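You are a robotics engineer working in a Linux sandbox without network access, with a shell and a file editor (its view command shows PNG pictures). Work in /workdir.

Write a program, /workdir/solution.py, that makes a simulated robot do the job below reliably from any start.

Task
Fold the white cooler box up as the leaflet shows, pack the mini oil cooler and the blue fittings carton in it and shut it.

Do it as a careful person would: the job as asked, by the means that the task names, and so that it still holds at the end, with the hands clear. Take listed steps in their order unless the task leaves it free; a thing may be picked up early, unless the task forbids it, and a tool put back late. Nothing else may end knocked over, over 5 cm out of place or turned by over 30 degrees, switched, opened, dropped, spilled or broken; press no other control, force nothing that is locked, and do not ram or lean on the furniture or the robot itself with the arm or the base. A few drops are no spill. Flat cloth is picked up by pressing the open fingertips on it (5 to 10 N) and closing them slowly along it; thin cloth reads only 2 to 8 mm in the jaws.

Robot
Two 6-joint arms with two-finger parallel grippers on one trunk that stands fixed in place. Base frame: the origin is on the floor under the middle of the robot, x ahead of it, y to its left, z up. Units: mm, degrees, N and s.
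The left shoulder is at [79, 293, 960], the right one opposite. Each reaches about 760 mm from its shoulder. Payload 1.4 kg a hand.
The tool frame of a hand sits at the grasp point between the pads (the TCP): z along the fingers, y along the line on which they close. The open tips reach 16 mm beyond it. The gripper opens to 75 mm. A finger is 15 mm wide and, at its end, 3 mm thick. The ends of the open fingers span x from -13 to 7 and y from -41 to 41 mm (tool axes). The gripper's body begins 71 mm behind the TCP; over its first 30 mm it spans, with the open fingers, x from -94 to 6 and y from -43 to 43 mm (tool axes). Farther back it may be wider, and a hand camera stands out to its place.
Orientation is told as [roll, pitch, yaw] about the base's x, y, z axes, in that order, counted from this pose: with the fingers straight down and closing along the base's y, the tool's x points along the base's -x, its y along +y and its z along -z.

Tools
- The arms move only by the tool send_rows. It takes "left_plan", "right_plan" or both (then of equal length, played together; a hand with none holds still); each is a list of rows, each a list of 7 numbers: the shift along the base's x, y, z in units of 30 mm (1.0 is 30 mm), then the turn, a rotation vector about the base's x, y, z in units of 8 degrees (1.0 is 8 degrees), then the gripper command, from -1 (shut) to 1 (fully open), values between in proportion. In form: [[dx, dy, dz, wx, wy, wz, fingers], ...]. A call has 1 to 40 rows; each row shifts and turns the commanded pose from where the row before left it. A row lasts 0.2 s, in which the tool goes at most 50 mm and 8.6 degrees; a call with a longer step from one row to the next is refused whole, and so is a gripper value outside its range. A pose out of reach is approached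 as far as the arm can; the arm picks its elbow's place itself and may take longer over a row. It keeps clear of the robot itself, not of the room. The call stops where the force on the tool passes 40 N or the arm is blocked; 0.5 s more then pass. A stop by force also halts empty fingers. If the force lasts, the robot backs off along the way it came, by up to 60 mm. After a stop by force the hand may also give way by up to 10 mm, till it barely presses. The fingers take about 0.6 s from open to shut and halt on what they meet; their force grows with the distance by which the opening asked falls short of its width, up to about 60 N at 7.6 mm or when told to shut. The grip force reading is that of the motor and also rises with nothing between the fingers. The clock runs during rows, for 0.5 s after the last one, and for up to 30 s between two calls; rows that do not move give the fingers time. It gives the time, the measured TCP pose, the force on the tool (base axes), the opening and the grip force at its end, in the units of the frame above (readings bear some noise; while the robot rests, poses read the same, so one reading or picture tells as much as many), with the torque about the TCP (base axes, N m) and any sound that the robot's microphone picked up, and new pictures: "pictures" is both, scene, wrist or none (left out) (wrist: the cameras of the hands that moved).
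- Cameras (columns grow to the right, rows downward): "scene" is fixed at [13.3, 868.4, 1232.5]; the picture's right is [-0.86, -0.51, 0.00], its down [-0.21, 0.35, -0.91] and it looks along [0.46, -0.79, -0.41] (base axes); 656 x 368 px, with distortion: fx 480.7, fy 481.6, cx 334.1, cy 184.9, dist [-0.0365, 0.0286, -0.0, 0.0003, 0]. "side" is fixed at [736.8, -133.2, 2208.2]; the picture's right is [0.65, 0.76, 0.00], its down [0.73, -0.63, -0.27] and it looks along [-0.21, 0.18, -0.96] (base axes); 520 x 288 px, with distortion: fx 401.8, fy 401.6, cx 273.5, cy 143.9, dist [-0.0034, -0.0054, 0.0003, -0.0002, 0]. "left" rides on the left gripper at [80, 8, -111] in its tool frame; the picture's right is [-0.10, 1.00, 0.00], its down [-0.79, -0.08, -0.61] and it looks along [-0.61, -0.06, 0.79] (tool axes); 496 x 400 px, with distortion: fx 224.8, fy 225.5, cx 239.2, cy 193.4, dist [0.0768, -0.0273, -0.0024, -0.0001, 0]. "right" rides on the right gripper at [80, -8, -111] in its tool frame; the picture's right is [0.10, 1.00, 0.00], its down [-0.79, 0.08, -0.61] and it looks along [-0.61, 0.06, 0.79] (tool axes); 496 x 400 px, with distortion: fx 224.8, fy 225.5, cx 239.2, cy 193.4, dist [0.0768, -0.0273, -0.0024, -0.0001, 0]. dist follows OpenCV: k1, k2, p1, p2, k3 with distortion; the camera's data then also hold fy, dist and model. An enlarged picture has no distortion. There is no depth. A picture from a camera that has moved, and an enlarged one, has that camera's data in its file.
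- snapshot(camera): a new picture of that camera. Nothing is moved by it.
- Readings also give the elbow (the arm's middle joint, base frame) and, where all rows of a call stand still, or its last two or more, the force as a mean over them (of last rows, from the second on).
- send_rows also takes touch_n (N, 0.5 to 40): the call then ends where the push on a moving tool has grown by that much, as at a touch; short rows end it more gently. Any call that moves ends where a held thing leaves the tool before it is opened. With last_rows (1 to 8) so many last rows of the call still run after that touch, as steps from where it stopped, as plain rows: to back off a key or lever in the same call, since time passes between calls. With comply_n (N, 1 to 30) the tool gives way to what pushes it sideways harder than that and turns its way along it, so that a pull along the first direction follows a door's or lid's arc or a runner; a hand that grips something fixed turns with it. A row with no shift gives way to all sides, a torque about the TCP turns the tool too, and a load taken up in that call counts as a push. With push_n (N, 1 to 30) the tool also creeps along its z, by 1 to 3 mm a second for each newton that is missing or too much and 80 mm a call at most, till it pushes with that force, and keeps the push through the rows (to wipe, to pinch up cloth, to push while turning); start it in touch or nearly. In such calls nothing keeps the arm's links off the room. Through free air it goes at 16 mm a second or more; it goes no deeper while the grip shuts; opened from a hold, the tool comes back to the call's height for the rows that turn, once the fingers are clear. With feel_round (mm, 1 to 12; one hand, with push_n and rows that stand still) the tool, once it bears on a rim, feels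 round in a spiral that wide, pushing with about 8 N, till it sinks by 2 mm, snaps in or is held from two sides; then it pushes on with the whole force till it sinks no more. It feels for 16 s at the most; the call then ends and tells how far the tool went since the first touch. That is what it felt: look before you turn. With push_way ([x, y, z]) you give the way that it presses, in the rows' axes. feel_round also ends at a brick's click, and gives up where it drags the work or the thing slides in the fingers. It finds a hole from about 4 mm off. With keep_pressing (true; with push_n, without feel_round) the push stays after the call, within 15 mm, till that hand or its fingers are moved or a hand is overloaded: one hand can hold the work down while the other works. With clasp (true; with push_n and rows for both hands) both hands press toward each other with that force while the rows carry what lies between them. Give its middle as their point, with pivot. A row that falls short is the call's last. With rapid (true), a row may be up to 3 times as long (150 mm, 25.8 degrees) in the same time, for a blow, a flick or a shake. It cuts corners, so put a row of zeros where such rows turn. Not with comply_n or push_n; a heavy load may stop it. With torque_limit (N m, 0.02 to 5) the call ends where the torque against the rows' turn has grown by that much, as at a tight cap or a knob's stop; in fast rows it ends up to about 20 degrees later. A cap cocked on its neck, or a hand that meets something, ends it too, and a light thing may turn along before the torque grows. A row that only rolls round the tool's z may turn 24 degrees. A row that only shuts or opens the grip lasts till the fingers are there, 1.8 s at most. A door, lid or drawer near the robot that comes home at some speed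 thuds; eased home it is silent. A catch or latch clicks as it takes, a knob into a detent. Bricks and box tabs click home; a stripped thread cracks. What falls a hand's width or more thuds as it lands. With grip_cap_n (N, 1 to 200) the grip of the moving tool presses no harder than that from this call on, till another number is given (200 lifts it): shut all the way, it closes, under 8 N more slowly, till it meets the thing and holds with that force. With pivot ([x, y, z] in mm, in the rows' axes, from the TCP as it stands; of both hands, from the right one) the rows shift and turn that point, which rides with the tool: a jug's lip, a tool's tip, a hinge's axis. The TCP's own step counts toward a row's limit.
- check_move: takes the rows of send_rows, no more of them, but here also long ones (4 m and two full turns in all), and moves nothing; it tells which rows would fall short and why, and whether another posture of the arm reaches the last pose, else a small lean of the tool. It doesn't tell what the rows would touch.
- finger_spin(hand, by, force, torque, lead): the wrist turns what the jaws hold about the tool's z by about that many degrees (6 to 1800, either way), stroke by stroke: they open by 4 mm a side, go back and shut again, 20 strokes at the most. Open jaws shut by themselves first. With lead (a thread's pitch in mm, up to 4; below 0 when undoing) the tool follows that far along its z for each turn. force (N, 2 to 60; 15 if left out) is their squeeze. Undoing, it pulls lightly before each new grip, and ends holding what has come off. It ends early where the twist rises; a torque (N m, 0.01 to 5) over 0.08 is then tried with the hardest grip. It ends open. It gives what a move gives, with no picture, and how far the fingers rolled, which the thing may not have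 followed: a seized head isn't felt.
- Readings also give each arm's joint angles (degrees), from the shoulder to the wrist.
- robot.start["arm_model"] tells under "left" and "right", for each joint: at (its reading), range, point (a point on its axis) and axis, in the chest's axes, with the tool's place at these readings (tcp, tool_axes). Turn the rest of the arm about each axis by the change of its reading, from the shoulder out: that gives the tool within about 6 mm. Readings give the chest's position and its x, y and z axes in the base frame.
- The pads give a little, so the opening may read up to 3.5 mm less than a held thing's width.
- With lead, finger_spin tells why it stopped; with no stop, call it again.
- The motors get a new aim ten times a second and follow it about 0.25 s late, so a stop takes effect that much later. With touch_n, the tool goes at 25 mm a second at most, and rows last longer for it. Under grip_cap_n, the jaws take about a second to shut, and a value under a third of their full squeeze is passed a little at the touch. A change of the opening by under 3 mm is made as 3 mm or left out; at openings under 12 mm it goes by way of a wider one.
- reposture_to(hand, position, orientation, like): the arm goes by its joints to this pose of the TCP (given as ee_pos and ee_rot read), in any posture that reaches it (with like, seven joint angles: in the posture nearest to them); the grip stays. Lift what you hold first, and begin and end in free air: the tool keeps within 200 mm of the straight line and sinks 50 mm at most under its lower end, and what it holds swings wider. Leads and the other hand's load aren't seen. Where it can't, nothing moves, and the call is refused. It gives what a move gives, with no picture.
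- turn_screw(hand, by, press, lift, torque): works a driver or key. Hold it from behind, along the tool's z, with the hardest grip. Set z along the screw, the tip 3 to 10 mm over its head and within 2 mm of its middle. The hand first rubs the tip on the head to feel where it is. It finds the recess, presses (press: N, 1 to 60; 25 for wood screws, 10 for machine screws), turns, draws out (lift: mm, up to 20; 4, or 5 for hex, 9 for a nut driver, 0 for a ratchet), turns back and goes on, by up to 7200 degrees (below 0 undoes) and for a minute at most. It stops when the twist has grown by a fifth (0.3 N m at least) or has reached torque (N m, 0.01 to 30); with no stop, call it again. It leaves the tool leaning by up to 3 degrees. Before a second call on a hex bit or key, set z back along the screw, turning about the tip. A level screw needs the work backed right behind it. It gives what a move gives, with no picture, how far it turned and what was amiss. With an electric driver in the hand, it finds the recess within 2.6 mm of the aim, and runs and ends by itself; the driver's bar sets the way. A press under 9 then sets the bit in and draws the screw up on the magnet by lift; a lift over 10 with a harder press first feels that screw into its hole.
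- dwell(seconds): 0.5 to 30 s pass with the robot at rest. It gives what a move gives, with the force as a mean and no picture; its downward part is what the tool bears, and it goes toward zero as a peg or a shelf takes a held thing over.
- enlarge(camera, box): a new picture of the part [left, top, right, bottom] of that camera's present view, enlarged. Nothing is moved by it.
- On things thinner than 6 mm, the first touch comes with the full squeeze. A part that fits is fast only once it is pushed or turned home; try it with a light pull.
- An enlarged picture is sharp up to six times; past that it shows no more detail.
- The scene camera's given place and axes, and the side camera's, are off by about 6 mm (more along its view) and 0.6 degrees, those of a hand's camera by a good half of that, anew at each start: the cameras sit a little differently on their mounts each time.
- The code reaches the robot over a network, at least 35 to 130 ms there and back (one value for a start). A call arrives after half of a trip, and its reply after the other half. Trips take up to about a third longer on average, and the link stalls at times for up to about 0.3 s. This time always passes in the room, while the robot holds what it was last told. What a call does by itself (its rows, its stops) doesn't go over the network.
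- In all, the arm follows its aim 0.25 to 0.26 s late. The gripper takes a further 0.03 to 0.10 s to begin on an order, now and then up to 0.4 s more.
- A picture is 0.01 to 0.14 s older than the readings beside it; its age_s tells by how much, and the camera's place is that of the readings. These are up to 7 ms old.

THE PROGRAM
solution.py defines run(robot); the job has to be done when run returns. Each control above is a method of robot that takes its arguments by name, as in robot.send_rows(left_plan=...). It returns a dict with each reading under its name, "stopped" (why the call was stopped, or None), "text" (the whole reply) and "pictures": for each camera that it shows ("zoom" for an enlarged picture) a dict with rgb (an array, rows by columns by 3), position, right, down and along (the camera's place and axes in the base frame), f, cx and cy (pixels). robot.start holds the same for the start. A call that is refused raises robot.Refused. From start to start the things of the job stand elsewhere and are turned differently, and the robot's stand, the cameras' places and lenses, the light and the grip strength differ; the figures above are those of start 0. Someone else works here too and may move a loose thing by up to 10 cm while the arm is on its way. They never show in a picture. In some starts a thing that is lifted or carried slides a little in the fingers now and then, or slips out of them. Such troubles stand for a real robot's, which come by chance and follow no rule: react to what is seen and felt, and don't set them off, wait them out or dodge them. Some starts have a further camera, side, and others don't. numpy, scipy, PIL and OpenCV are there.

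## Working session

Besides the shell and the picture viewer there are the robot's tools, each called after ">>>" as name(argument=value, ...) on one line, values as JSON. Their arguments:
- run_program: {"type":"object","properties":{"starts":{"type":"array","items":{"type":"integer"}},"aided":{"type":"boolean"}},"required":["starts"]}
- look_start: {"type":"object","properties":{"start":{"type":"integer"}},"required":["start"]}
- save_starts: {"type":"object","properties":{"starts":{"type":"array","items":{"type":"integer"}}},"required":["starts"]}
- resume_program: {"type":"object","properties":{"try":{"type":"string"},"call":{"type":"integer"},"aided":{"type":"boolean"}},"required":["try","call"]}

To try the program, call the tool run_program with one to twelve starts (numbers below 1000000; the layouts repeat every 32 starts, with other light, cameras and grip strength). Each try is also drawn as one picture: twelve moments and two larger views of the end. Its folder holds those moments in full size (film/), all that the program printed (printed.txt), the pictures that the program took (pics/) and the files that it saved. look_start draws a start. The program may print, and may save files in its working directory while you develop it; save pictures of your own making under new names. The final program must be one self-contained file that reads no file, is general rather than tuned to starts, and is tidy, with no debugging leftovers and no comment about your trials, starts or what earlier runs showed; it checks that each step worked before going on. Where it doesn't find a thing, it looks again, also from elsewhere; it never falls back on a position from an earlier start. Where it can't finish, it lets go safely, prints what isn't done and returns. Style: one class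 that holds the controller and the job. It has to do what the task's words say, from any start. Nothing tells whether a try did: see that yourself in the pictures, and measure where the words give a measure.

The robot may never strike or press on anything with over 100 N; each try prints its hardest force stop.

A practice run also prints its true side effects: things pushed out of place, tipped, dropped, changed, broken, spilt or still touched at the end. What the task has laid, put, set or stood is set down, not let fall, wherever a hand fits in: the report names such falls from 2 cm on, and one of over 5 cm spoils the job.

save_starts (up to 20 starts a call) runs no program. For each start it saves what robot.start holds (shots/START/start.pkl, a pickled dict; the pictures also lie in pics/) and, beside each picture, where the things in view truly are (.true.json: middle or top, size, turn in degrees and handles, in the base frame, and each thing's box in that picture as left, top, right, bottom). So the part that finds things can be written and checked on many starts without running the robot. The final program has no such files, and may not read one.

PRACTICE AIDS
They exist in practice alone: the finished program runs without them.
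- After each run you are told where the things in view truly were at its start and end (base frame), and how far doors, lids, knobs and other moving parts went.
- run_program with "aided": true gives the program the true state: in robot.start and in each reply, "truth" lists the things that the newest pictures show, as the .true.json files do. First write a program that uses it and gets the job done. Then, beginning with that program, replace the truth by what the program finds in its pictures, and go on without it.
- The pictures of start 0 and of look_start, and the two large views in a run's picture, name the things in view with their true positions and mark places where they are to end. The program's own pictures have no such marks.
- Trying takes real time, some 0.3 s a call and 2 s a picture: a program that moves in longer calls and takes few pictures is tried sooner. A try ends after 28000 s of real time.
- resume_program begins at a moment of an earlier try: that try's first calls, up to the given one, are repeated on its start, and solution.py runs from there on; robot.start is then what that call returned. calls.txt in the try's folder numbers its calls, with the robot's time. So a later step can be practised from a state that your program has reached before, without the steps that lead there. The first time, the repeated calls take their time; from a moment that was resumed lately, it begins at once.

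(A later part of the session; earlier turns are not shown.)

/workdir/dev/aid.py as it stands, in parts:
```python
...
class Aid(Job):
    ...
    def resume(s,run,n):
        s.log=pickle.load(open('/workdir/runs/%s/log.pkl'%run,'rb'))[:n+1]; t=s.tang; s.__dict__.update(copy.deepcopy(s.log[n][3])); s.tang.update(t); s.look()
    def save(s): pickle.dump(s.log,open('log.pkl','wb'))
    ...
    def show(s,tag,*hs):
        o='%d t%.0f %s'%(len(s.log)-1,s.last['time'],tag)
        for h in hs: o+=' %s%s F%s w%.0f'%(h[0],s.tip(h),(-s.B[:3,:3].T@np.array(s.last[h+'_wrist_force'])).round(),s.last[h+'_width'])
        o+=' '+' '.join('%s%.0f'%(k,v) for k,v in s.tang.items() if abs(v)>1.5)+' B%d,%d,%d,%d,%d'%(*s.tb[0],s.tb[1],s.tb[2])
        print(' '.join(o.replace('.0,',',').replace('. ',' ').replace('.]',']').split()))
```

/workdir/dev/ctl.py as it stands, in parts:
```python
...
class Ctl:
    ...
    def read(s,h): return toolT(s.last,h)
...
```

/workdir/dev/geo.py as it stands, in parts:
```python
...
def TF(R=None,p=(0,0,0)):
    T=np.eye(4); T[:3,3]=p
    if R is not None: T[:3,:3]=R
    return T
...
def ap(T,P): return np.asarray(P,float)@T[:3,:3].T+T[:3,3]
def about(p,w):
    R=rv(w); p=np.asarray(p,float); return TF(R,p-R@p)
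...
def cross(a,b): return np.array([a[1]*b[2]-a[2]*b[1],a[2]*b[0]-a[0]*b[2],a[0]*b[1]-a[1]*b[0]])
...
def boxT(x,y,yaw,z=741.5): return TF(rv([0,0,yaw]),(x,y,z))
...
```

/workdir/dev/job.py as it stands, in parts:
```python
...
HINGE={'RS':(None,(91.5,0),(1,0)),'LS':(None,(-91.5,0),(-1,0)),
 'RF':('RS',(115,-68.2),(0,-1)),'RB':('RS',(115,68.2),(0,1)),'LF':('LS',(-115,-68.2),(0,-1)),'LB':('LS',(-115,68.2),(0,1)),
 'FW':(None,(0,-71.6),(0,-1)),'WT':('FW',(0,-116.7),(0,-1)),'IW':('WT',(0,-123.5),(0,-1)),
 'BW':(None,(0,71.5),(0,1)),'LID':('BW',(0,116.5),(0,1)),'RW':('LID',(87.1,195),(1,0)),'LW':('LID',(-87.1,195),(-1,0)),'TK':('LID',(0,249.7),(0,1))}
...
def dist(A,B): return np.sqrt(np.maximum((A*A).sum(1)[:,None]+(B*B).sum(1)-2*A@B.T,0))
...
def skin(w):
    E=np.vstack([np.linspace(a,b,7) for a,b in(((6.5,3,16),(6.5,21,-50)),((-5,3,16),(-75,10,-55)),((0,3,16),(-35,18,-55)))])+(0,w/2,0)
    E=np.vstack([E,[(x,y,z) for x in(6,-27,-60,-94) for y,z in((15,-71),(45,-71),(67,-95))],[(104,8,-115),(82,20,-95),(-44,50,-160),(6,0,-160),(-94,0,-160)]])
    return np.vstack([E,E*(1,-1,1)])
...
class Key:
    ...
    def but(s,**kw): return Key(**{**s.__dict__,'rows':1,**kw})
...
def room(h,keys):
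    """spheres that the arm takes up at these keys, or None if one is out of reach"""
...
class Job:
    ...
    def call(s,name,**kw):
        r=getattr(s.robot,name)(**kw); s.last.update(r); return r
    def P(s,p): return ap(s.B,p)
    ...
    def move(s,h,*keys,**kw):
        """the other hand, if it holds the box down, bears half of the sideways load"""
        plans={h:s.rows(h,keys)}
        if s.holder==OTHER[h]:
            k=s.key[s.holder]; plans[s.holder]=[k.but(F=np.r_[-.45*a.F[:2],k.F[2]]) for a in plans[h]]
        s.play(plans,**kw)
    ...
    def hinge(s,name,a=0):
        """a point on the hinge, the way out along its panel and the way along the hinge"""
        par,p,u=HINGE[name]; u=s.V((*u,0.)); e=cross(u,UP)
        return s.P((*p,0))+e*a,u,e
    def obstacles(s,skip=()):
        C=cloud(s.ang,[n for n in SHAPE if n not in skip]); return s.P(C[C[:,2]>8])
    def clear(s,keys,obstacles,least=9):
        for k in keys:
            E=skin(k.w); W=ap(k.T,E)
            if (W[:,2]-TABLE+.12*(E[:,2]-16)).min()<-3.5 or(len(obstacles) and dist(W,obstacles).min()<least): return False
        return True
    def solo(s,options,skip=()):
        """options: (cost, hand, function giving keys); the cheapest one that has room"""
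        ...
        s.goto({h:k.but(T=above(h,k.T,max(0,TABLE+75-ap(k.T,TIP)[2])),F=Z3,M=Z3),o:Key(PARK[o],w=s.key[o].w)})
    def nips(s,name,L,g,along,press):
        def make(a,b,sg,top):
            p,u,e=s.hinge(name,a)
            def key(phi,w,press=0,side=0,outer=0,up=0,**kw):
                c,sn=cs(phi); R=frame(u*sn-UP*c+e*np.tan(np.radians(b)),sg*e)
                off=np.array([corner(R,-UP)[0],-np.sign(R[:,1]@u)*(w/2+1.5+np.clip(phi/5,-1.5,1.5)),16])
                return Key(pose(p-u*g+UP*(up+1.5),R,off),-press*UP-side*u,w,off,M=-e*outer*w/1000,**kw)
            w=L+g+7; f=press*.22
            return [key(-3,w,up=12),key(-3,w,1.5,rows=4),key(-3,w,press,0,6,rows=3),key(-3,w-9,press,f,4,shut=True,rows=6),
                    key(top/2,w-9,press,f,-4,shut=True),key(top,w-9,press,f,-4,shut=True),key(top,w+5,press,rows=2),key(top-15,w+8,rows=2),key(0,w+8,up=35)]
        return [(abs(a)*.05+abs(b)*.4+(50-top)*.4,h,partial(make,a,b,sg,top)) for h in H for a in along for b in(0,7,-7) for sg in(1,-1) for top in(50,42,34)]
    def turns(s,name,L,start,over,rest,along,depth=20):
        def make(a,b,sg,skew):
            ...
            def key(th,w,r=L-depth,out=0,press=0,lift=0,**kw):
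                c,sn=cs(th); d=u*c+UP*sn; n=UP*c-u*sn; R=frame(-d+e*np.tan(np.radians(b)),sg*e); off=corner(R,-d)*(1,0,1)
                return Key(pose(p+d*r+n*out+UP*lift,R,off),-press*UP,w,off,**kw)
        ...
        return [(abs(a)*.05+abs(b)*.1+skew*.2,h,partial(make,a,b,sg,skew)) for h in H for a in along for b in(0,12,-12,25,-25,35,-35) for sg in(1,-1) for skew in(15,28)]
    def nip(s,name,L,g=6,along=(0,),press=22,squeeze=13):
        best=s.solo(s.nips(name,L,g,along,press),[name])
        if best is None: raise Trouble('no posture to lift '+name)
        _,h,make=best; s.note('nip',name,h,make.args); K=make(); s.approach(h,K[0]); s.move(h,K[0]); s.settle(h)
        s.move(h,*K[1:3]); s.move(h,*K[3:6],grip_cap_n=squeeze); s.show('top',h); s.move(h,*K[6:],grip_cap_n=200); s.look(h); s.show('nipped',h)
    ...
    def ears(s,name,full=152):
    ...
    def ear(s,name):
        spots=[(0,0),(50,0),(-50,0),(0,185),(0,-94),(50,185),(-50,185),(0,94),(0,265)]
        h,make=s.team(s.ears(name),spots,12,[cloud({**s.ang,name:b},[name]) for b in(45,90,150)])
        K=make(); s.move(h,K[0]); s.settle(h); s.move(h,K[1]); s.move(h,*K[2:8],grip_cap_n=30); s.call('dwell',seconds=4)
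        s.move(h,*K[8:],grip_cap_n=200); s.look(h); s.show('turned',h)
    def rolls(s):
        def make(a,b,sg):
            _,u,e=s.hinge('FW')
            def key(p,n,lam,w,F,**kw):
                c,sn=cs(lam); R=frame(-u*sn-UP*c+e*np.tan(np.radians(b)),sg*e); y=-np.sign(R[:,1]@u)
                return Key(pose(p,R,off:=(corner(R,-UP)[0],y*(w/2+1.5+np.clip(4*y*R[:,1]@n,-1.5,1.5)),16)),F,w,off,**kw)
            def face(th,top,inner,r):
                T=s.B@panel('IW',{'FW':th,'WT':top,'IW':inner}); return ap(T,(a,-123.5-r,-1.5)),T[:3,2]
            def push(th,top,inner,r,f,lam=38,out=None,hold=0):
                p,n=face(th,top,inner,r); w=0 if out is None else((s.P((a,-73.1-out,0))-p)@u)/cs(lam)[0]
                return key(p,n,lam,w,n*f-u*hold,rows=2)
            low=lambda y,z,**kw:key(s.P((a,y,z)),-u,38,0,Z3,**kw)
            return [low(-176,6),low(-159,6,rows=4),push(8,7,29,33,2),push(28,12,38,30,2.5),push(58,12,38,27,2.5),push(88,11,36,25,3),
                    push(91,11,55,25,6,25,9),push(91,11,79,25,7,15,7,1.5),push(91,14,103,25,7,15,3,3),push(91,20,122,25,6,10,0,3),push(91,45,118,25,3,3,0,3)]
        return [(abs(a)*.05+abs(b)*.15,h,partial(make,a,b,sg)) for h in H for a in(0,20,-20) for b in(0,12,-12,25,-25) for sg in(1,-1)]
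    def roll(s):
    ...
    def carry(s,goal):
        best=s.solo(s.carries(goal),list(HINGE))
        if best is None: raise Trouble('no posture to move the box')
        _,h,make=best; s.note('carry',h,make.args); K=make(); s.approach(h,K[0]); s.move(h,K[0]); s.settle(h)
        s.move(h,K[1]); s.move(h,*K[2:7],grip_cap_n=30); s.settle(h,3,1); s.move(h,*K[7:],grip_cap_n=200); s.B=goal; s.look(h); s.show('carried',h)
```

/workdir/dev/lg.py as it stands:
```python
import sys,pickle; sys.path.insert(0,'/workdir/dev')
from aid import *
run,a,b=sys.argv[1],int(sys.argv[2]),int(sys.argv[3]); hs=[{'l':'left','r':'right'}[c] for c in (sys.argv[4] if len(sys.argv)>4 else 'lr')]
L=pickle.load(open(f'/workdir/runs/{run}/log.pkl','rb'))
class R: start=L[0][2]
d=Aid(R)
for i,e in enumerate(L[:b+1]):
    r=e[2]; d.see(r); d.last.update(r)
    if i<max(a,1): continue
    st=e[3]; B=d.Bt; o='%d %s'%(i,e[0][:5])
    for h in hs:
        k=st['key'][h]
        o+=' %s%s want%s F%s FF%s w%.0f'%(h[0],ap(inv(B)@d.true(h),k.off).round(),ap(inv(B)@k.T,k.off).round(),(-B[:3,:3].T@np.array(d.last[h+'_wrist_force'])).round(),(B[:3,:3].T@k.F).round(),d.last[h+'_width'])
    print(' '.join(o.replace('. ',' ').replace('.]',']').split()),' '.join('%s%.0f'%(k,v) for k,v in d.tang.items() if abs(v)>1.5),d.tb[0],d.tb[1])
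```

```bash
cd /workdir; python dev/lg.py 047_start10 78 86 lr | sed 's/LS8.*RB-5//'; python - <<'E'
import pickle,sys
sys.path.insert(0,'/workdir/dev')
from aid import *
L=pickle.load(open('/workdir/runs/047_start10/log.pkl','rb'))
for i in(84,85):
    r=L[i][2]; print(i,r['text'][:1500] if i==85 else ''); print(np.array(L[i][1]['left_plan'])[:14].round(2).tolist()); print(np.array(L[i][1]['right_plan'])[:14].round(2).tolist())
E
```

```text
78 send_ l[-96 17 77] want[-95 18 74] F[-0 -0 2] FF[0 0 0] w22 r[ -1 -379 161] want[ 1 -377 158] F[-1 2 -1] FF[0 0 0] w20  WT6 IW16 [366.0, 57.0, 742.0] 0.0
79 send_ l[ -1 187 70] want[ 0 185 72] F[-0 0 -1] FF[0 0 0] w0 r[ 98 -101 65] want[ 99 -103 68] F[ 0 -0 -0] FF[0 0 0] w30  WT6 IW16 [366.0, 57.0, 742.0] 0.0
80 send_ l[ -2 187 1] want[ 0 185 2] F[ -1 -1 -13] FF[ 0 0 -12] w0 r[ 98 -101 65] want[ 99 -103 68] F[1 1 1] FF[0 0 0] w30  WT6 IW16 [366.0, 57.0, 741.0] 0.0
81 send_ l[ -2 187 1] want[ 0 185 2] F[ -1 -0 -12] FF[ 0 0 -12] w0 r[ 97 -102 56] want[ 99 -103 56] F[3 1 0] FF[0 0 0] w30  WT6 IW16 [366.0, 57.0, 741.0] 0.0
82 send_ l[ -2 187 1] want[ 0 185 2] F[ -0 1 -12] FF[ 0 0 -12] w0 r[ 99 -101 55] want[ 99 -103 56] F[-2 -2 0] FF[0 0 0] w30  WT6 IW16 [366.0, 57.0, 741.0] 0.0
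83 send_ l[ -2 187 1] want[ 0 185 2] F[ -1 -0 -12] FF[ 0 0 -12] w0 r[ 97 -102 54] want[ 99 -103 56] F[-1 1 1] FF[0 0 0] w30  WT6 IW16 [366.0, 57.0, 741.0] 0.0
84 send_ l[ -2 187 1] want[ 0 185 2] F[ -1 0 -14] FF[ 0 0 -12] w0 r[ 97 -102 32] want[ 97 -103 28] F[0 0 1] FF[0 0 0] w30  WT6 IW16 [366.0, 57.0, 741.0] 0.0
85 send_ l[ -6 186 3] want[ -7 183 2] F[ 1 -0 1] FF[ 0 0 -12] w0 r[ 81 -104 33] want[ 86 -33 28] F[-0 0 0] FF[0 0 0] w3  WT6 IW16 BW2 [359.0, 60.0, 744.0] -4.0
84 
[[0.0, 0.0, 0.0, 0.0, 0.0, 0.0, -1.0], [0.0, 0.0, 0.0, 0.0, 0.0, 0.0, -1.0], [0.0, 0.0, 0.0, 0.0, 0.0, 0.0, -1.0]]
[[0.07, 0.1, -0.03, 0.12, -0.17, -0.01, -0.2], [-0.03, 0.0, -0.32, -0.0, 0.0, -0.02, -0.2], [-0.03, 0.0, -0.32, -0.0, 0.0, -0.02, -0.2]]
85 time: 181.7
left_ee_pos: [365.6, 246.5, 759.4]
left_ee_rot: [1.1, -6.1, -12.0]
left_wrist_force: [-0.5, 0.2, -0.7]
left_moment: [-0.01, -0.03, -0.05]
left_width: 0.0
left_grip_force: 0.0
left_joint angles: [10.6, 30.9, 0.0, 119.6, 23.4, 91.0, -1.3]
left_elbow: [213.0, 271.1, 1186.9]
right_ee_pos: [433.9, -50.8, 793.0]
right_ee_rot: [4.1, 4.4, 64.0]
right_wrist_force: [0.1, -0.4, -0.1]
right_moment: [0.05, 0.04, 0.0]
right_width: 2.6
right_grip_force: 27.5
right_joint angles: [35.8, 66.7, 0.0, 45.2, 73.9, 88.5, -28.2]
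right_elbow: [273.0, -147.1, 1065.2]
left joints allow a turn about the tool's z of: [120.0, -120.0]
right joints allow a turn about the tool's z of: [150.0, -90.0]
chest position: [-0.0, 0.0, 960.2]
chest axes: [[1.0, 0.0, 0.0], [0.0, 1.0, 0.0], [0.0, 0.0, 1.0]]
stops so far: 1, the hardest at 40 N
stopped in row 13 (left hand): the force on the tool passed its limit at 40 N (the readings are from after the stop); the commanded pose is now the measured one
[[0.0, 0.0, 0.0, 0.0, 0.0, 0.0, -1.0], [0.0, 0.0, 0.0, 0.0, 0.0, 0.0, -1.0], [0.0, 0.0, 0.0, 0.0, 0.0, 0.0, -1.0], [0.0, 0.0, 0.0, 0.0, 0.0, 0.0, -1.0], [0.0, 0.0, 0.0, 0.0, 0.0, 0.0, -1.0], [0.0, 0.0, 0.0, 0.0, 0.0, 0.0, -1.0], [0.0, 0.0, 0.0, 0.0, 0.0, 0.0, -1.0], [0.0, 0.0, 0.0, 0.0, 0.0, 0.0, -1.0], [0.0, 0.0, 0.0, 0.0, 0.0, 0.0, -1.0], [0.0, 0.0, 0.0, 0.0, 0.0, 0.0, -1.0], [0.0, 0.0, 0.0, 0.0, 0.0, 0.0, -1.0], [0.0, 0.0, 0.0, 0.0, 0.0, 0.0, -1.0], [0.0, 0.0, 0.0, 0.0, 0.0, 0.0, -1.0], [0.0, 0.0, 0.0, 0.0, 0.0, 0.0, -1.0]]
[[0.03, -0.08, 0.02, -0.1, -0.14, -0.03, -1.0], [-0.02, -0.0, -0.0, 0.0, -0.07, -0.0, -1.0], [-0.02, -0.0, -0.0, 0.0, -0.07, -0.0, -1.0], [-0.02, -0.0, -0.0, 0.0, -0.07, -0.0, -1.0], [-0.02, -0.0, -0.0, 0.0, -0.07, -0.0, -1.0], [-0.24, -0.06, -0.28, -0.16, 0.16, -0.78, -1.0], [-0.11, 0.01, 0.01, -0.04, -0.02, -0.79, -1.0], [-0.1, -0.01, 0.01, -0.04, -0.02, -0.8, -1.0], [-0.09, -0.02, 0.01, -0.04, -0.02, -0.81, -1.0], [-0.12, 0.0, 0.02, -0.04, -0.02, -0.79, -1.0], [-0.09, 0.09, -0.01, -0.05, -0.01, -0.78, -1.0], [-0.09, 0.09, 0.0, -0.04, -0.02, -0.78, -1.0], [-0.09, 0.09, 0.0, -0.04, -0.02, -0.78, -1.0], [-0.1, 0.08, 0.06, -0.03, -0.04, -0.78, -1.0]]
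```

View /workdir/runs/047_start10/film.png

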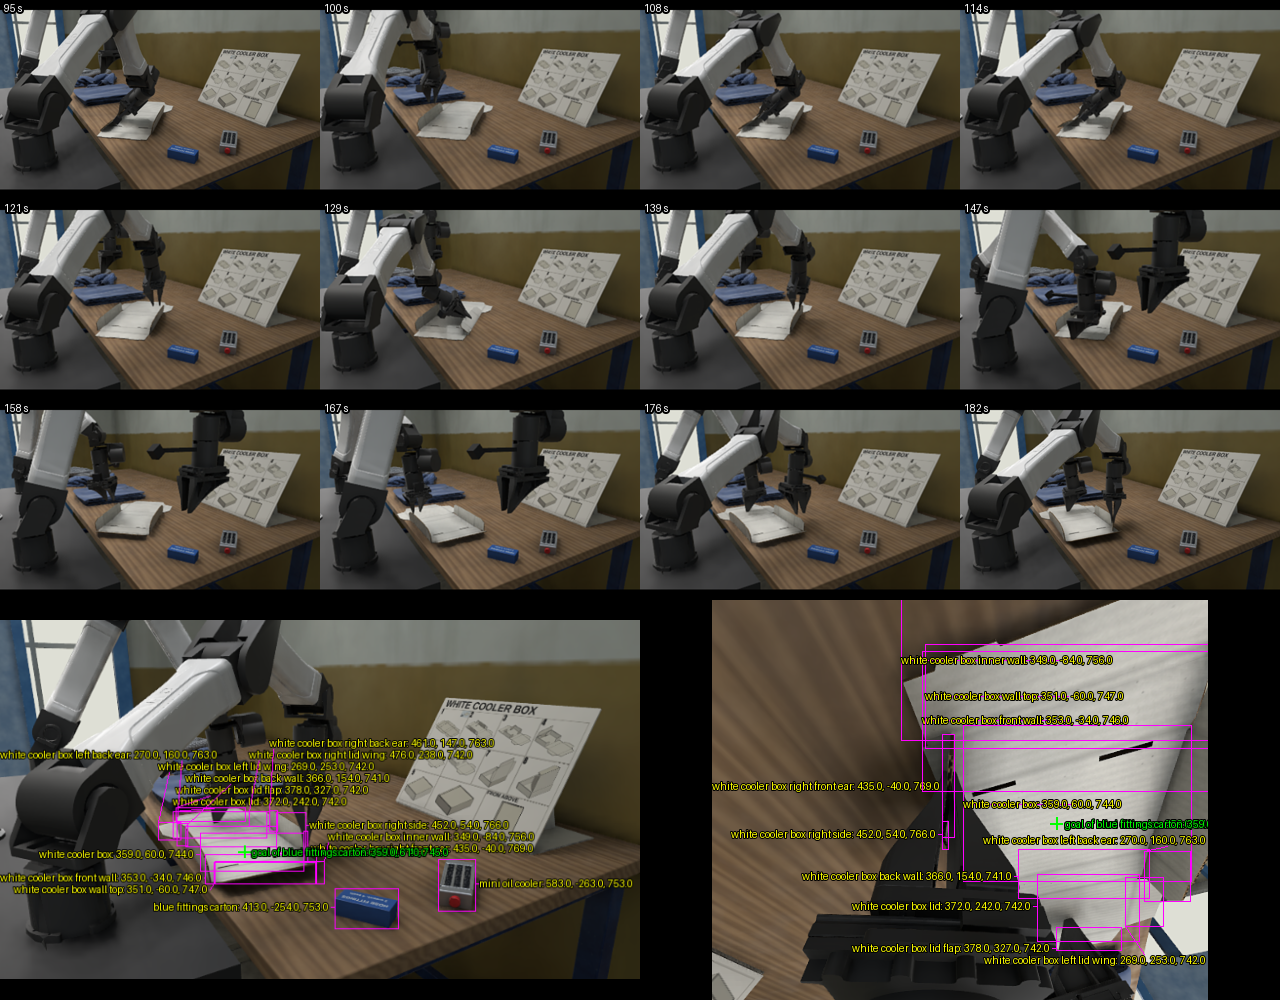

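```bash
cd /workdir
cat > solution.py <<'E'
import sys; sys.path.insert(0,'/workdir/dev')
from aid import *
def run(robot):
    s=Aid(robot); s.resume('047_start10',61)
    try:
        s.carry(boxT(368,55,0))
        for n in('RF','LF','LB','RB'):
            if s.ang[n]<70: s.ear(n)
        s.nip('IW',43.1,g=10,along=(15,-15,0),press=24)
        s.roll()
    except Trouble as e: print('TROUBLE',e)
    finally: s.save()
E
```

```text
(no output)
```

>>> resume_program(try="047_start10", call=61, aided=true)

```text
start 10: the program ran to its end; ended at 258 s after 49 calls; force stops 0; side effects: parcel front is still touched; picture: runs/048_start10/film.png
truly, at the start (base frame, mm): white cooler box middle [433.0, -16.0, 741.0], turned -72.0 degrees; mini oil cooler middle [583.0, -263.0, 753.0], turned 40.0 degrees; white cooler box inside top [435.0, -15.0, 743.0], turned -72.0 degrees; blue fittings carton middle [413.0, -254.0, 753.0], turned 122.0 degrees; folded blue t-shirt middle [482.0, 516.0, 769.0], turned -89.0 degrees; folded blue t-shirt middle [490.0, 507.0, 749.0], turned -91.0 degrees; white cooler box right front ear middle [377.0, -154.0, 741.0], turned to -0.0 degrees (shut 90.0, open 0.0); white cooler box inner wall middle [295.0, -61.0, 741.0], turned to 0.0 degrees (shut 90.0, open 0.0); white cooler box wall top middle [319.0, -53.0, 741.0], turned to -0.0 degrees (shut 90.0, open 0.0); white cooler box right side middle [469.0, -124.0, 741.0], turned to 0.0 degrees (shut 90.0, open 0.0); white cooler box front wall middle [344.0, -45.0, 741.0], turned to -0.0 degrees (shut 90.0, open 0.0); white cooler box left side middle [397.0, 93.0, 741.0], turned to 0.0 degrees (shut 90.0, open 0.0); white cooler box left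 back ear middle [486.0, 122.0, 741.0], turned to 0.0 degrees (shut 90.0, open 0.0); white cooler box left front ear middle [306.0, 62.0, 741.0], turned to -0.0 degrees (shut 90.0, open 0.0); white cooler box right back ear middle [558.0, -94.0, 741.0], turned to 0.0 degrees (shut 90.0, open 0.0); white cooler box left lid wing middle [577.0, 142.0, 741.0], turned to 0.0 degrees (shut 90.0, open 0.0)
truly, at the end (base frame, mm): white cooler box middle [366.0, 58.0, 742.0], turned 1.0 degrees; mini oil cooler middle [583.0, -263.0, 753.0], turned 40.0 degrees; white cooler box inside top [366.0, 60.0, 743.0], turned 1.0 degrees; blue fittings carton middle [413.0, -254.0, 753.0], turned 122.0 degrees; white cooler box front wall middle [367.0, -36.0, 741.0], turned to 0.2 degrees (shut 90.0, open 0.0); white cooler box wall top middle [368.0, -62.0, 741.0], turned to 0.3 degrees (shut 90.0, open 0.0); white cooler box inner wall middle [368.0, -87.0, 742.0], turned to 0.1 degrees (shut 90.0, open 0.0); white cooler box right back ear middle [433.0, 129.0, 767.0], turned to 87.1 degrees (shut 90.0, open 0.0); white cooler box left front ear middle [301.0, -12.0, 767.0], turned to 87.4 degrees (shut 90.0, open 0.0); white cooler box right front ear middle [432.0, -11.0, 767.0], turned to 85.7 degrees (shut 90.0, open 0.0); white cooler box right side middle [459.0, 60.0, 764.0], turned to 84.6 degrees (shut 90.0, open 0.0); white cooler box back wall middle [364.0, 152.0, 742.0], turned to -0.5 degrees (shut 90.0, open 0.0); white cooler box left side middle [272.0, 57.0, 764.0], turned to 84.0 degrees (shut 90.0, open 0.0); white cooler box left back ear middle [296.0, 126.0, 767.0], turned to 87.4 degrees (shut 90.0, open 0.0); white cooler box right lid wing middle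 [466.0, 246.0, 742.0], turned to 0.3 degrees (shut 90.0, open 0.0); white cooler box lid middle [363.0, 241.0, 742.0], turned to 0.1 degrees (shut 90.0, open 0.0)
truly, parts that move: white cooler box right front ear turns from 90 (shut) to 0 (open) degrees: -0 at the start, -16.7 to 148.2 on the way, 85.7 at the end; white cooler box inner wall turns from 90 (shut) to 0 (open) degrees: 0 at the start, 0 to 0.1 on the way, 0.1 at the end; white cooler box wall top turns from 90 (shut) to 0 (open) degrees: -0 at the start, -0 to 0.3 on the way, 0.3 at the end; white cooler box right side turns from 90 (shut) to 0 (open) degrees: 0 at the start, 0 to 143.7 on the way, 84.6 at the end; white cooler box front wall turns from 90 (shut) to 0 (open) degrees: -0 at the start, -0 to 0.4 on the way, 0.2 at the end; white cooler box left side turns from 90 (shut) to 0 (open) degrees: 0 at the start, 0 to 143.5 on the way, 84 at the end; white cooler box left back ear turns from 90 (shut) to 0 (open) degrees: 0 at the start, -16.6 to 151.5 on the way, 87.4 at the end; white cooler box left front ear turns from 90 (shut) to 0 (open) degrees: -0 at the start, -16.1 to 151.3 on the way, 87.4 at the end
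   carry left ('LS', 20, 0, 1)
70 t154 carried l[-94.1 19.1 58.6] F[-0 -0 2] w22 LS85 RS85 LF-4 RF-5 LB-4 RB-5 B367,57,742,1,0
   team right cost 5 gap 60 holder [  0.  185.    1.5] [ 1.4 -0.3 -9.9] -12.0
80 t181 turned r[ 64.9 -68.3 56.8] F[-1 -0 0] w20 LS85 RS85 LF-4 RF86 LB-4 RB-5 B367,57,742,1,0
   team right cost 0 gap 51 holder [  0.  185.    1.5] [ 1.4 -0.3 -9.9] -12.0
90 t205 turned r[-60.5 -68.5 66.7] F[-1 -0 1] w20 LS85 RS85 LF88 RF86 LB-4 RB-5 B366,56,742,0,0
   team left cost 16 gap 56 holder [  0.  -94.    1.5] [ 2.6  2.2 -9.4] -12.0
100 t231 turned l[-63.7 71.5 69.4] F[ 0 -0 2] w20 LS84 RS85 LF87 RF86 LB87 RB-5 B365,57,742,1,0
   team left cost 11 gap 70 holder [  0.  -94.    1.5] [ 4.1  3.4 -8.5] -12.0
110 t258 turned l[60.5 70.4 62.1] F[-2 2 1] w20 LS84 RS85 LF87 RF86 LB87 RB87 B366,58,742,1,0
TROUBLE no posture to lift IW
```

```bash
cd /workdir; cat > /tmp/a.py <<'E'
import sys; sys.path.insert(0,'/workdir/dev')
from job import *
class J(Job):
    def __init__(s,B): s.B=B; s.ang={n:0 for n in HINGE}
for B in[(366,58,1),(366,20,1),(366,100,1),(380,60,-10)]:
  s=J(boxT(*B)); s.ang.update(RS=85,LS=85,RF=87,LF=87,RB=87,LB=87)
  for g in(10,6):
    ob=s.obstacles(['IW']); o=[]
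    for c,h,m in sorted(s.nips('IW',43.1,g,(0,15,-15,30,-30,40),24),key=lambda c:c[0]):
        K=m()
        if room(h,K) is not None: o.append((h[0],m.args,round(min(dist(ap(k.T,skin(k.w)),ob).min() for k in K)),s.clear(K,[])))
    print(B,g,o[:9])
E
python /tmp/a.py
```

```text
(366, 58, 1) 10 [('l', (15, 0, 1, 50), 4, True), ('l', (30, 0, 1, 50), 2, True), ('l', (40, 0, 1, 50), 4, True), ('l', (0, -7, 1, 50), 7, True), ('l', (15, -7, 1, 50), 5, True), ('l', (-15, -7, 1, 50), 3, True), ('l', (15, 0, 1, 42), 3, True), ('l', (30, -7, 1, 50), 4, True), ('l', (30, 0, 1, 42), 4, True)]
(366, 58, 1) 6 [('l', (15, 0, 1, 50), 7, True), ('l', (30, 0, 1, 50), 2, True), ('l', (40, 0, 1, 50), 5, True), ('l', (0, -7, 1, 50), 8, True), ('l', (15, -7, 1, 50), 5, True), ('l', (-15, -7, 1, 50), 2, True), ('l', (15, 0, 1, 42), 4, True), ('l', (30, -7, 1, 50), 5, True), ('l', (30, 0, 1, 42), 5, True)]
(366, 20, 1) 10 [('r', (15, 0, 1, 42), 3, True), ('r', (30, 0, 1, 42), 4, True), ('r', (40, 0, 1, 42), 5, True), ('r', (0, -7, 1, 42), 6, True), ('r', (0, 0, 1, 34), 7, True), ('r', (15, -7, 1, 42), 4, True), ('r', (-15, -7, 1, 42), 4, True), ('r', (15, 0, 1, 34), 8, True), ('r', (-15, 0, 1, 34), 2, True)]
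(366, 20, 1) 6 [('r', (15, 0, 1, 42), 4, True), ('r', (30, 0, 1, 42), 5, True), ('r', (40, 0, 1, 42), 9, True), ('r', (0, -7, 1, 42), 3, True), ('r', (0, 0, 1, 34), 9, True), ('r', (15, -7, 1, 42), 6, True), ('r', (-15, -7, 1, 42), 4, True), ('r', (15, 0, 1, 34), 11, True), ('r', (-15, 0, 1, 34), 4, True)]
(366, 100, 1) 10 [('l', (0, 0, 1, 50), 2, True), ('l', (15, 0, 1, 50), 4, True), ('l', (-15, 0, 1, 50), 2, True), ('l', (30, 0, 1, 50), 2, True), ('l', (-30, 0, 1, 50), 4, True), ('l', (40, 0, 1, 50), 4, True), ('l', (0, 7, 1, 50), 3, True), ('l', (0, -7, 1, 50), 7, True), ('l', (0, 0, 1, 42), 4, True)]
(366, 100, 1) 6 [('l', (0, 0, 1, 50), 3, True), ('l', (15, 0, 1, 50), 7, True), ('l', (-15, 0, 1, 50), 3, True), ('l', (30, 0, 1, 50), 2, True), ('l', (-30, 0, 1, 50), 1, True), ('l', (40, 0, 1, 50), 5, True), ('l', (0, 7, 1, 50), 4, True), ('l', (0, -7, 1, 50), 8, True), ('l', (0, 0, 1, 42), 6, True)]
(380, 60, -10) 10 [('l', (0, 0, 1, 50), 2, True), ('l', (15, 0, 1, 50), 4, True), ('l', (30, 0, 1, 50), 2, True), ('l', (40, 0, 1, 50), 4, True), ('l', (0, -7, 1, 50), 7, True), ('l', (0, 0, 1, 42), 4, True), ('l', (15, -7, 1, 50), 5, True), ('l', (-15, -7, 1, 50), 3, True), ('l', (15, 0, 1, 42), 3, True)]
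(380, 60, -10) 6 [('l', (0, 0, 1, 50), 3, True), ('l', (15, 0, 1, 50), 7, True), ('l', (30, 0, 1, 50), 2, True), ('l', (40, 0, 1, 50), 5, True), ('l', (0, -7, 1, 50), 8, True), ('l', (0, 0, 1, 42), 6, True), ('l', (15, -7, 1, 50), 5, True), ('l', (-15, -7, 1, 50), 2, True), ('l', (15, 0, 1, 42), 4, True)]
```

```bash
cd /workdir; python - <<'E'
s=open('dev/job.py').read()
s=s.replace("""        def make(a,b,sg,top):
            p,u,e=s.hinge(name,a)""","""        def make(a,b,sg,top):
            p,u,e=s.hinge(name,a*sg)""")
s=s.replace("def nip(s,name,L,g=6,along=(0,),press=22,squeeze=13):\n        best=s.solo(s.nips(name,L,g,along,press),[name])","def nip(s,name,L,g=6,along=(0,),press=22,squeeze=13,skip=()):\n        best=s.solo(s.nips(name,L,g,along,press),[name,*skip])")
open('dev/job.py','w').write(s)
E
cat > solution.py <<'E'
import sys; sys.path.insert(0,'/workdir/dev')
from aid import *
def run(robot):
    s=Aid(robot); s.resume('048_start10',110)
    try:
        s.nip('IW',43.1,g=8,along=(18,),press=24,skip=('RF','LF'))
        s.roll()
    except Trouble as e: print('TROUBLE',e)
    finally: s.save()
E
python dev/dry.py 10 048_start10 110 | tail
```

```text
   nip IW left (18, 0, 1, 50)
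   team right cost 8 gap 51 holder [-0.  30.   1.5] [ 2.9 -6.3 -7.2] -22.0
   (20, 0, 1)
dry ok 21 calls, sim 32 s, cpu 2 s
```

>>> resume_program(try="048_start10", call=110, aided=true)

```text
start 10: the program ran to its end; ended at 301 s after 27 calls; force stops 0; side effects: parcel is still touched; parcel front is still touched; parcel inner is still touched; picture: runs/049_start10/film.png
truly, at the start (base frame, mm): white cooler box middle [433.0, -16.0, 741.0], turned -72.0 degrees; mini oil cooler middle [583.0, -263.0, 753.0], turned 40.0 degrees; white cooler box inside top [435.0, -15.0, 743.0], turned -72.0 degrees; blue fittings carton middle [413.0, -254.0, 753.0], turned 122.0 degrees; folded blue t-shirt middle [482.0, 516.0, 769.0], turned -89.0 degrees; folded blue t-shirt middle [490.0, 507.0, 749.0], turned -91.0 degrees; white cooler box right front ear middle [377.0, -154.0, 741.0], turned to -0.0 degrees (shut 90.0, open 0.0); white cooler box inner wall middle [295.0, -61.0, 741.0], turned to 0.0 degrees (shut 90.0, open 0.0); white cooler box wall top middle [319.0, -53.0, 741.0], turned to -0.0 degrees (shut 90.0, open 0.0); white cooler box right side middle [469.0, -124.0, 741.0], turned to 0.0 degrees (shut 90.0, open 0.0); white cooler box front wall middle [344.0, -45.0, 741.0], turned to -0.0 degrees (shut 90.0, open 0.0); white cooler box left side middle [397.0, 93.0, 741.0], turned to 0.0 degrees (shut 90.0, open 0.0); white cooler box left back ear middle [486.0, 122.0, 741.0], turned to 0.0 degrees (shut 90.0, open 0.0); white cooler box left front ear middle [306.0, 62.0, 741.0], turned to -0.0 degrees (shut 90.0, open 0.0); white cooler box right back ear middle [558.0, -94.0, 741.0], turned to 0.0 degrees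 (shut 90.0, open 0.0); white cooler box left lid wing middle [577.0, 142.0, 741.0], turned to 0.0 degrees (shut 90.0, open 0.0)
truly, at the end (base frame, mm): white cooler box middle [373.0, 59.0, 741.0], turned 0.0 degrees; mini oil cooler middle [583.0, -263.0, 753.0], turned 40.0 degrees; white cooler box inside top [373.0, 61.0, 743.0], turned 0.0 degrees; blue fittings carton middle [413.0, -254.0, 753.0], turned 122.0 degrees; white cooler box wall top middle [373.0, -9.0, 786.0], turned to 98.1 degrees (shut 90.0, open 0.0); white cooler box inner wall middle [373.0, 14.0, 774.0], turned to 22.0 degrees (shut 90.0, open 0.0); white cooler box front wall middle [373.0, -12.0, 764.0], turned to 90.6 degrees (shut 90.0, open 0.0); white cooler box right front ear middle [435.0, -9.0, 764.0], turned to 91.1 degrees (shut 90.0, open 0.0); white cooler box back wall middle [373.0, 153.0, 741.0], turned to 0.1 degrees (shut 90.0, open 0.0); white cooler box left back ear middle [307.0, 128.0, 764.0], turned to 87.2 degrees (shut 90.0, open 0.0); white cooler box right back ear middle [439.0, 129.0, 764.0], turned to 86.9 degrees (shut 90.0, open 0.0); white cooler box left front ear middle [310.0, -9.0, 764.0], turned to 91.2 degrees (shut 90.0, open 0.0); white cooler box left side middle [281.0, 59.0, 764.0], turned to 90.5 degrees (shut 90.0, open 0.0); white cooler box right side middle [464.0, 59.0, 764.0], turned to 90.5 degrees (shut 90.0, open 0.0); white cooler box lid middle [373.0, 242.0, 742.0], turned to -0.1 degrees (shut 90.0, open 0.0); white cooler box left lid wing middle [269.0, 245.0, 742.0], turned to 0.2 degrees (shut 90.0, open 0.0)
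truly, parts that move: white cooler box right front ear turns from 90 (shut) to 0 (open) degrees: -0 at the start, -4.8 to 148.2 on the way, 91.1 at the end; white cooler box inner wall turns from 90 (shut) to 0 (open) degrees: 0 at the start, 0 to 30.6 on the way, 22 at the end; white cooler box wall top turns from 90 (shut) to 0 (open) degrees: -0 at the start, -0 to 98.1 on the way, 98.1 at the end; white cooler box right side turns from 90 (shut) to 0 (open) degrees: 0 at the start, 0 to 92 on the way, 90.5 at the end; white cooler box front wall turns from 90 (shut) to 0 (open) degrees: -0 at the start, -0.8 to 91 on the way, 90.6 at the end; white cooler box left side turns from 90 (shut) to 0 (open) degrees: 0 at the start, 0 to 90.5 on the way, 90.5 at the end; white cooler box left back ear turns from 90 (shut) to 0 (open) degrees: 0 at the start, -4.5 to 151.5 on the way, 87.2 at the end; white cooler box left front ear turns from 90 (shut) to 0 (open) degrees: -0 at the start, -4 to 151.3 on the way, 91.2 at the end
   nip IW left (18, 0, 1, 50)
117 t271 top l[ -16.5 -112 -4.8] F[ 4 4 -19] w30 LS84 RS92 LF87 RF83 LB87 RB87 WT3 IW8 B371,59,742,0,0
118 t273 nipped l[ -25.6 -115.4 38 ] F[ 3 -4 0] w65 LS84 RS85 LF87 RF80 LB87 RB87 WT2 IW8 B372,59,742,0,0
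   team right cost 8 gap 52 holder [-0.  30.   1.5] [ 3.  -6.2 -7.2] -22.0
   (20, 0, 1)
125 t284 [-159 6] r[ 22.2 -162.5 4.8] F[2 2 0] w0 LS84 RS85 LF87 RF80 LB87 RB87 WT3 IW8 B373,59,741,0,0
126 t285 [-148 30] r[ 22.3 -152.3 34.4] F[ 2 4 -0] w0 LS84 RS85 LF87 RF80 LB87 RB87 FW9 WT12 IW19 B373,59,741,0,0
127 t286 [-124 55] r[ 22.7 -129 56.6] F[-0 4 1] w0 LS84 RS85 LF87 RF80 LB87 RB87 FW18 WT26 IW29 B373,59,741,0,0
128 t287 [-91 71] r[ 18.5 -93.3 71 ] F[-0 2 -1] w0 LS84 RS83 LF87 RF82 LB87 RB87 FW54 WT26 IW21 B373,59,741,0,0
129 t288 [-55 71] r[ 19.9 -54.5 70.8] F[ 2 2 -1] w0 LS84 RS82 LF89 RF90 LB87 RB87 FW88 WT23 IW19 B373,59,741,0,0
131 t289 [-47 63] r[ 20.9 -42.7 65.6] F[-1 1 -4] w38 LS84 RS82 LF96 RF94 LB87 RB87 FW91 WT33 IW26 B373,59,741,0,0
133 t291 [-44 53] r[ 21.3 -40.6 53.4] F[ 1 -0 -5] w39 LS84 RS82 LF95 RF97 LB87 RB87 FW90 WT52 IW28 B373,59,741,0,0
134 t292 [-46 41] r[ 22.5 -45.2 49.5] F[-0 -2 -8] w31 LS84 RS84 LF96 RF97 LB87 RB87 FW90 WT59 IW28 B373,59,741,0,0
135 t293 [-52 32] r[ 21.1 -52.3 45.2] F[ 1 -1 -9] w22 LS86 RS86 LF96 RF96 LB87 RB87 FW90 WT68 IW31 B373,59,741,0,0
136 t294 [-58 26] r[ 20.7 -55.9 42.6] F[ 2 2 -6] w17 LS88 RS88 LF94 RF94 LB87 RB87 FW90 WT83 IW27 B373,59,741,0,0
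137 t301 shut r[ 21.1 -58.3 42 ] F[ 2 3 -8] w11 LS90 RS90 LF91 RF91 LB87 RB87 FW91 WT98 IW22 B373,59,741,0,0
```

```bash
cd /workdir
python - <<'E'
s=open('dev/job.py').read()
a=s.index("                    push(91,11,55,25,6,25,9)"); b=s.index("        return [(abs(a)*.05+abs(b)*.15,h,partial(make,a,b,sg))")
s=s[:a]+"""                    push(91,11,55,25,5,25,9),push(91,11,79,26,6,15,7,1.5),astride(-43,40,10,11),astride(-47,24,4,10),astride(-47,22,0,4).but(shut=True,rows=6)]
"""+s[b:]
s=s.replace("""            low=lambda y,z,**kw:key(s.P((a,y,z)),-u,38,0,Z3,**kw)
""","""            low=lambda y,z,**kw:key(s.P((a,y,z)),-u,38,0,Z3,**kw)
            astride=lambda y,z,lam,f:key(s.P((a,y,z)),u,lam,y+75,-f*UP-2*u,rows=4)
""")
s=s.replace("for sg in(1,-1) for top in(50,42,34)]","for sg in(1,-1) for top in tops]").replace("def nips(s,name,L,g,along,press):","def nips(s,name,L,g,along,press,tops=(50,42,34)):")
s=s.replace("squeeze=13,skip=()):\n        best=s.solo(s.nips(name,L,g,along,press)","squeeze=13,skip=(),tops=(50,42,34)):\n        best=s.solo(s.nips(name,L,g,along,press,tops)")
open('dev/job.py','w').write(s)
E
cat > solution.py <<'E'
import sys; sys.path.insert(0,'/workdir/dev')
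from aid import *
def run(robot):
    s=Aid(robot); s.resume('049_start10',133)
    try:
        h='right'; K=[o[2] for o in s.rolls() if o[1]==h and o[2].args==(20,0,1)][0]()
        for k in K[8:10]: s.move(h,k); s.show('down',h)
        k=K[10]; w=k.w
        k=k.but(T=k.T@TF(None,(0,-np.sign(k.off[1])*(w-10)/2,0)),off=k.off*(1,6.5/abs(k.off[1]),1),w=10,rows=7)
        s.move(h,k.but(shut=False,rows=6),grip_cap_n=40); s.show('closing',h)
        s.move(h,k); s.show('shut',h); print(s.last['text'][-300:])
        s.move(h,k.but(F=-14*UP,rows=3)); s.show('press',h)
        s.move(h,k.but(F=Z3,rows=2),k.but(F=Z3,shut=False,w=26,rows=4),grip_cap_n=200); s.show('open',h)
        s.call('snapshot',camera='right')
    except Trouble as e: print('TROUBLE',e)
    finally: s.save()
E
python dev/dry.py 10 049_start10 133 | tail
```

```text
dth: 38.6
right_grip_force: 0.6
right_joint angles: [33.2, 47.3, 0.0, 80.0, 44.7, 76.1, 33.8]
right_elbow: [238.9, -182.9, 1138.9]
right joints allow a turn about the tool's z of: [80.0, -160.0]
chest position: [-0.3, 0.0, 960.2]
chest axes: [[1.0, 0.0, 0.0004], [0.0, 1.0, 0.0], [-0.0004, 0.0, 1.0]]
dry ok 7 calls, sim 10 s, cpu 0 s
```

>>> resume_program(try="049_start10", call=133, aided=true)

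```text
start 10: the program ran to its end; ended at 301 s after 7 calls; force stops 0; side effects: parcel is still touched; parcel inner is still touched; picture: runs/050_start10/film.png
truly, at the start (base frame, mm): white cooler box middle [433.0, -16.0, 741.0], turned -72.0 degrees; mini oil cooler middle [583.0, -263.0, 753.0], turned 40.0 degrees; white cooler box inside top [435.0, -15.0, 743.0], turned -72.0 degrees; blue fittings carton middle [413.0, -254.0, 753.0], turned 122.0 degrees; folded blue t-shirt middle [482.0, 516.0, 769.0], turned -89.0 degrees; folded blue t-shirt middle [490.0, 507.0, 749.0], turned -91.0 degrees; white cooler box right front ear middle [377.0, -154.0, 741.0], turned to -0.0 degrees (shut 90.0, open 0.0); white cooler box inner wall middle [295.0, -61.0, 741.0], turned to 0.0 degrees (shut 90.0, open 0.0); white cooler box wall top middle [319.0, -53.0, 741.0], turned to -0.0 degrees (shut 90.0, open 0.0); white cooler box right side middle [469.0, -124.0, 741.0], turned to 0.0 degrees (shut 90.0, open 0.0); white cooler box front wall middle [344.0, -45.0, 741.0], turned to -0.0 degrees (shut 90.0, open 0.0); white cooler box left side middle [397.0, 93.0, 741.0], turned to 0.0 degrees (shut 90.0, open 0.0); white cooler box left back ear middle [486.0, 122.0, 741.0], turned to 0.0 degrees (shut 90.0, open 0.0); white cooler box left front ear middle [306.0, 62.0, 741.0], turned to -0.0 degrees (shut 90.0, open 0.0); white cooler box right back ear middle [558.0, -94.0, 741.0], turned to 0.0 degrees (shut 90.0, open 0.0); white cooler box left lid wing middle [577.0, 142.0, 741.0], turned to 0.0 degrees (shut 90.0, open 0.0)
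truly, at the end (base frame, mm): white cooler box middle [373.0, 59.0, 741.0], turned 0.0 degrees; mini oil cooler middle [583.0, -263.0, 753.0], turned 40.0 degrees; white cooler box inside top [373.0, 61.0, 743.0], turned 0.0 degrees; blue fittings carton middle [413.0, -254.0, 753.0], turned 122.0 degrees; white cooler box wall top middle [373.0, -10.0, 786.0], turned to 95.8 degrees (shut 90.0, open 0.0); white cooler box inner wall middle [373.0, 4.0, 767.0], turned to 54.5 degrees (shut 90.0, open 0.0); white cooler box front wall middle [373.0, -13.0, 764.0], turned to 88.3 degrees (shut 90.0, open 0.0); white cooler box right front ear middle [436.0, -9.0, 764.0], turned to 89.5 degrees (shut 90.0, open 0.0); white cooler box back wall middle [373.0, 153.0, 741.0], turned to 0.2 degrees (shut 90.0, open 0.0); white cooler box left back ear middle [307.0, 128.0, 764.0], turned to 87.2 degrees (shut 90.0, open 0.0); white cooler box right back ear middle [439.0, 129.0, 764.0], turned to 86.9 degrees (shut 90.0, open 0.0); white cooler box left front ear middle [310.0, -9.0, 764.0], turned to 89.5 degrees (shut 90.0, open 0.0); white cooler box left side middle [281.0, 59.0, 764.0], turned to 89.9 degrees (shut 90.0, open 0.0); white cooler box right side middle [464.0, 59.0, 764.0], turned to 89.9 degrees (shut 90.0, open 0.0); white cooler box lid middle [373.0, 242.0, 742.0], turned to -0.1 degrees (shut 90.0, open 0.0); white cooler box left lid wing middle [269.0, 245.0, 742.0], turned to 0.2 degrees (shut 90.0, open 0.0)
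truly, parts that move: white cooler box right front ear turns from 90 (shut) to 0 (open) degrees: -0 at the start, -0 to 97.1 on the way, 89.5 at the end; white cooler box inner wall turns from 90 (shut) to 0 (open) degrees: 0 at the start, 0 to 60.6 on the way, 54.5 at the end; white cooler box wall top turns from 90 (shut) to 0 (open) degrees: -0 at the start, -0 to 98 on the way, 95.8 at the end; white cooler box right side turns from 90 (shut) to 0 (open) degrees: 0 at the start, 0 to 92 on the way, 89.9 at the end; white cooler box front wall turns from 90 (shut) to 0 (open) degrees: -0 at the start, -0.8 to 91 on the way, 88.3 at the end; white cooler box left side turns from 90 (shut) to 0 (open) degrees: 0 at the start, 0 to 90.3 on the way, 89.9 at the end; white cooler box left back ear turns from 90 (shut) to 0 (open) degrees: 0 at the start, 0 to 87.4 on the way, 87.2 at the end; white cooler box left front ear turns from 90 (shut) to 0 (open) degrees: -0 at the start, -0 to 96.9 on the way, 89.5 at the end
134 t292 down r[ 20.8 -40.8 42.4] F[ 3 2 -8] w33 LS85 RS85 LF97 RF97 LB87 RB87 FW91 WT63 IW37 B373,59,741,0,0
135 t294 down r[ 20.6 -44.8 20.4] F[ 2 0 -7] w28 LS90 RS90 LF92 RF92 LB87 RB87 FW90 WT98 IW44 B373,59,741,0,0
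136 t296 closing r[ 20.5 -56.8 18 ] F[ 3 3 -2] w19 LS90 RS90 LF90 RF90 LB87 RB87 FW89 WT98 IW60 B373,59,741,0,0
137 t298 shut r[ 20.5 -56.8 18 ] F[ 2 3 -3] w19 LS90 RS90 LF90 RF90 LB87 RB87 FW89 WT98 IW60 B373,59,741,0,0
.2, 56.6, 87.2, 36.5]
right_elbow: [254.2, -154.0, 1102.0]
left joints allow a turn about the tool's z of: [130.0, -120.0]
right joints allow a turn about the tool's z of: [80.0, -160.0]
chest position: [-0.3, -0.1, 960.2]
chest axes: [[1.0, 0.0, 0.0003], [0.0, 1.0, 0.0001], [-0.0003, -0.0001, 1.0]]
138 t299 press r[ 21.5 -58.6 17 ] F[ -1 -1 -13] w19 LS90 RS90 LF90 RF90 LB87 RB87 FW89 WT97 IW61 B373,59,741,0,0
139 t301 open r[ 22.1 -59.4 21.8] F[-0 -0 -2] w26 LS90 RS90 LF90 RF90 LB87 RB87 FW88 WT96 IW54 B373,59,741,0,0
```

```bash
cd /workdir; cat > solution.py <<'E'
import sys; sys.path.insert(0,'/workdir/dev')
from aid import *
def run(robot):
    s=Aid(robot); s.resume('050_start10',136)
    try:
        h='right'; k=s.key[h]; _,u,e=s.hinge('FW'); p=s.P((20,-73,19))
        for lam in(6,12,18,24):
            k2=k.but(T=about(p,-e*lam*np.sign(cross(-e,-u)[2]))@k.T,F=2*UP-3*u,shut=True,rows=3)
            s.move(h,k2,grip_cap_n=50); s.show('rock %d'%lam,h)
        s.move(h,k.but(shut=True,F=-3*u-2*UP,rows=4)); s.show('back',h)
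        s.move(h,k.but(shut=True,F=-3*u-16*UP,rows=4)); s.show('press',h)
        s.move(h,k.but(F=Z3,shut=True,rows=2),k.but(F=Z3,shut=False,w=26,rows=4),grip_cap_n=200); s.show('open',h)
        s.call('snapshot',camera='right')
    except Trouble as e: print('TROUBLE',e)
    finally: s.save()
E
python dev/dry.py 10 050_start10 136 | tail
```

```text
dry ok 8 calls, sim 9 s, cpu 0 s
```

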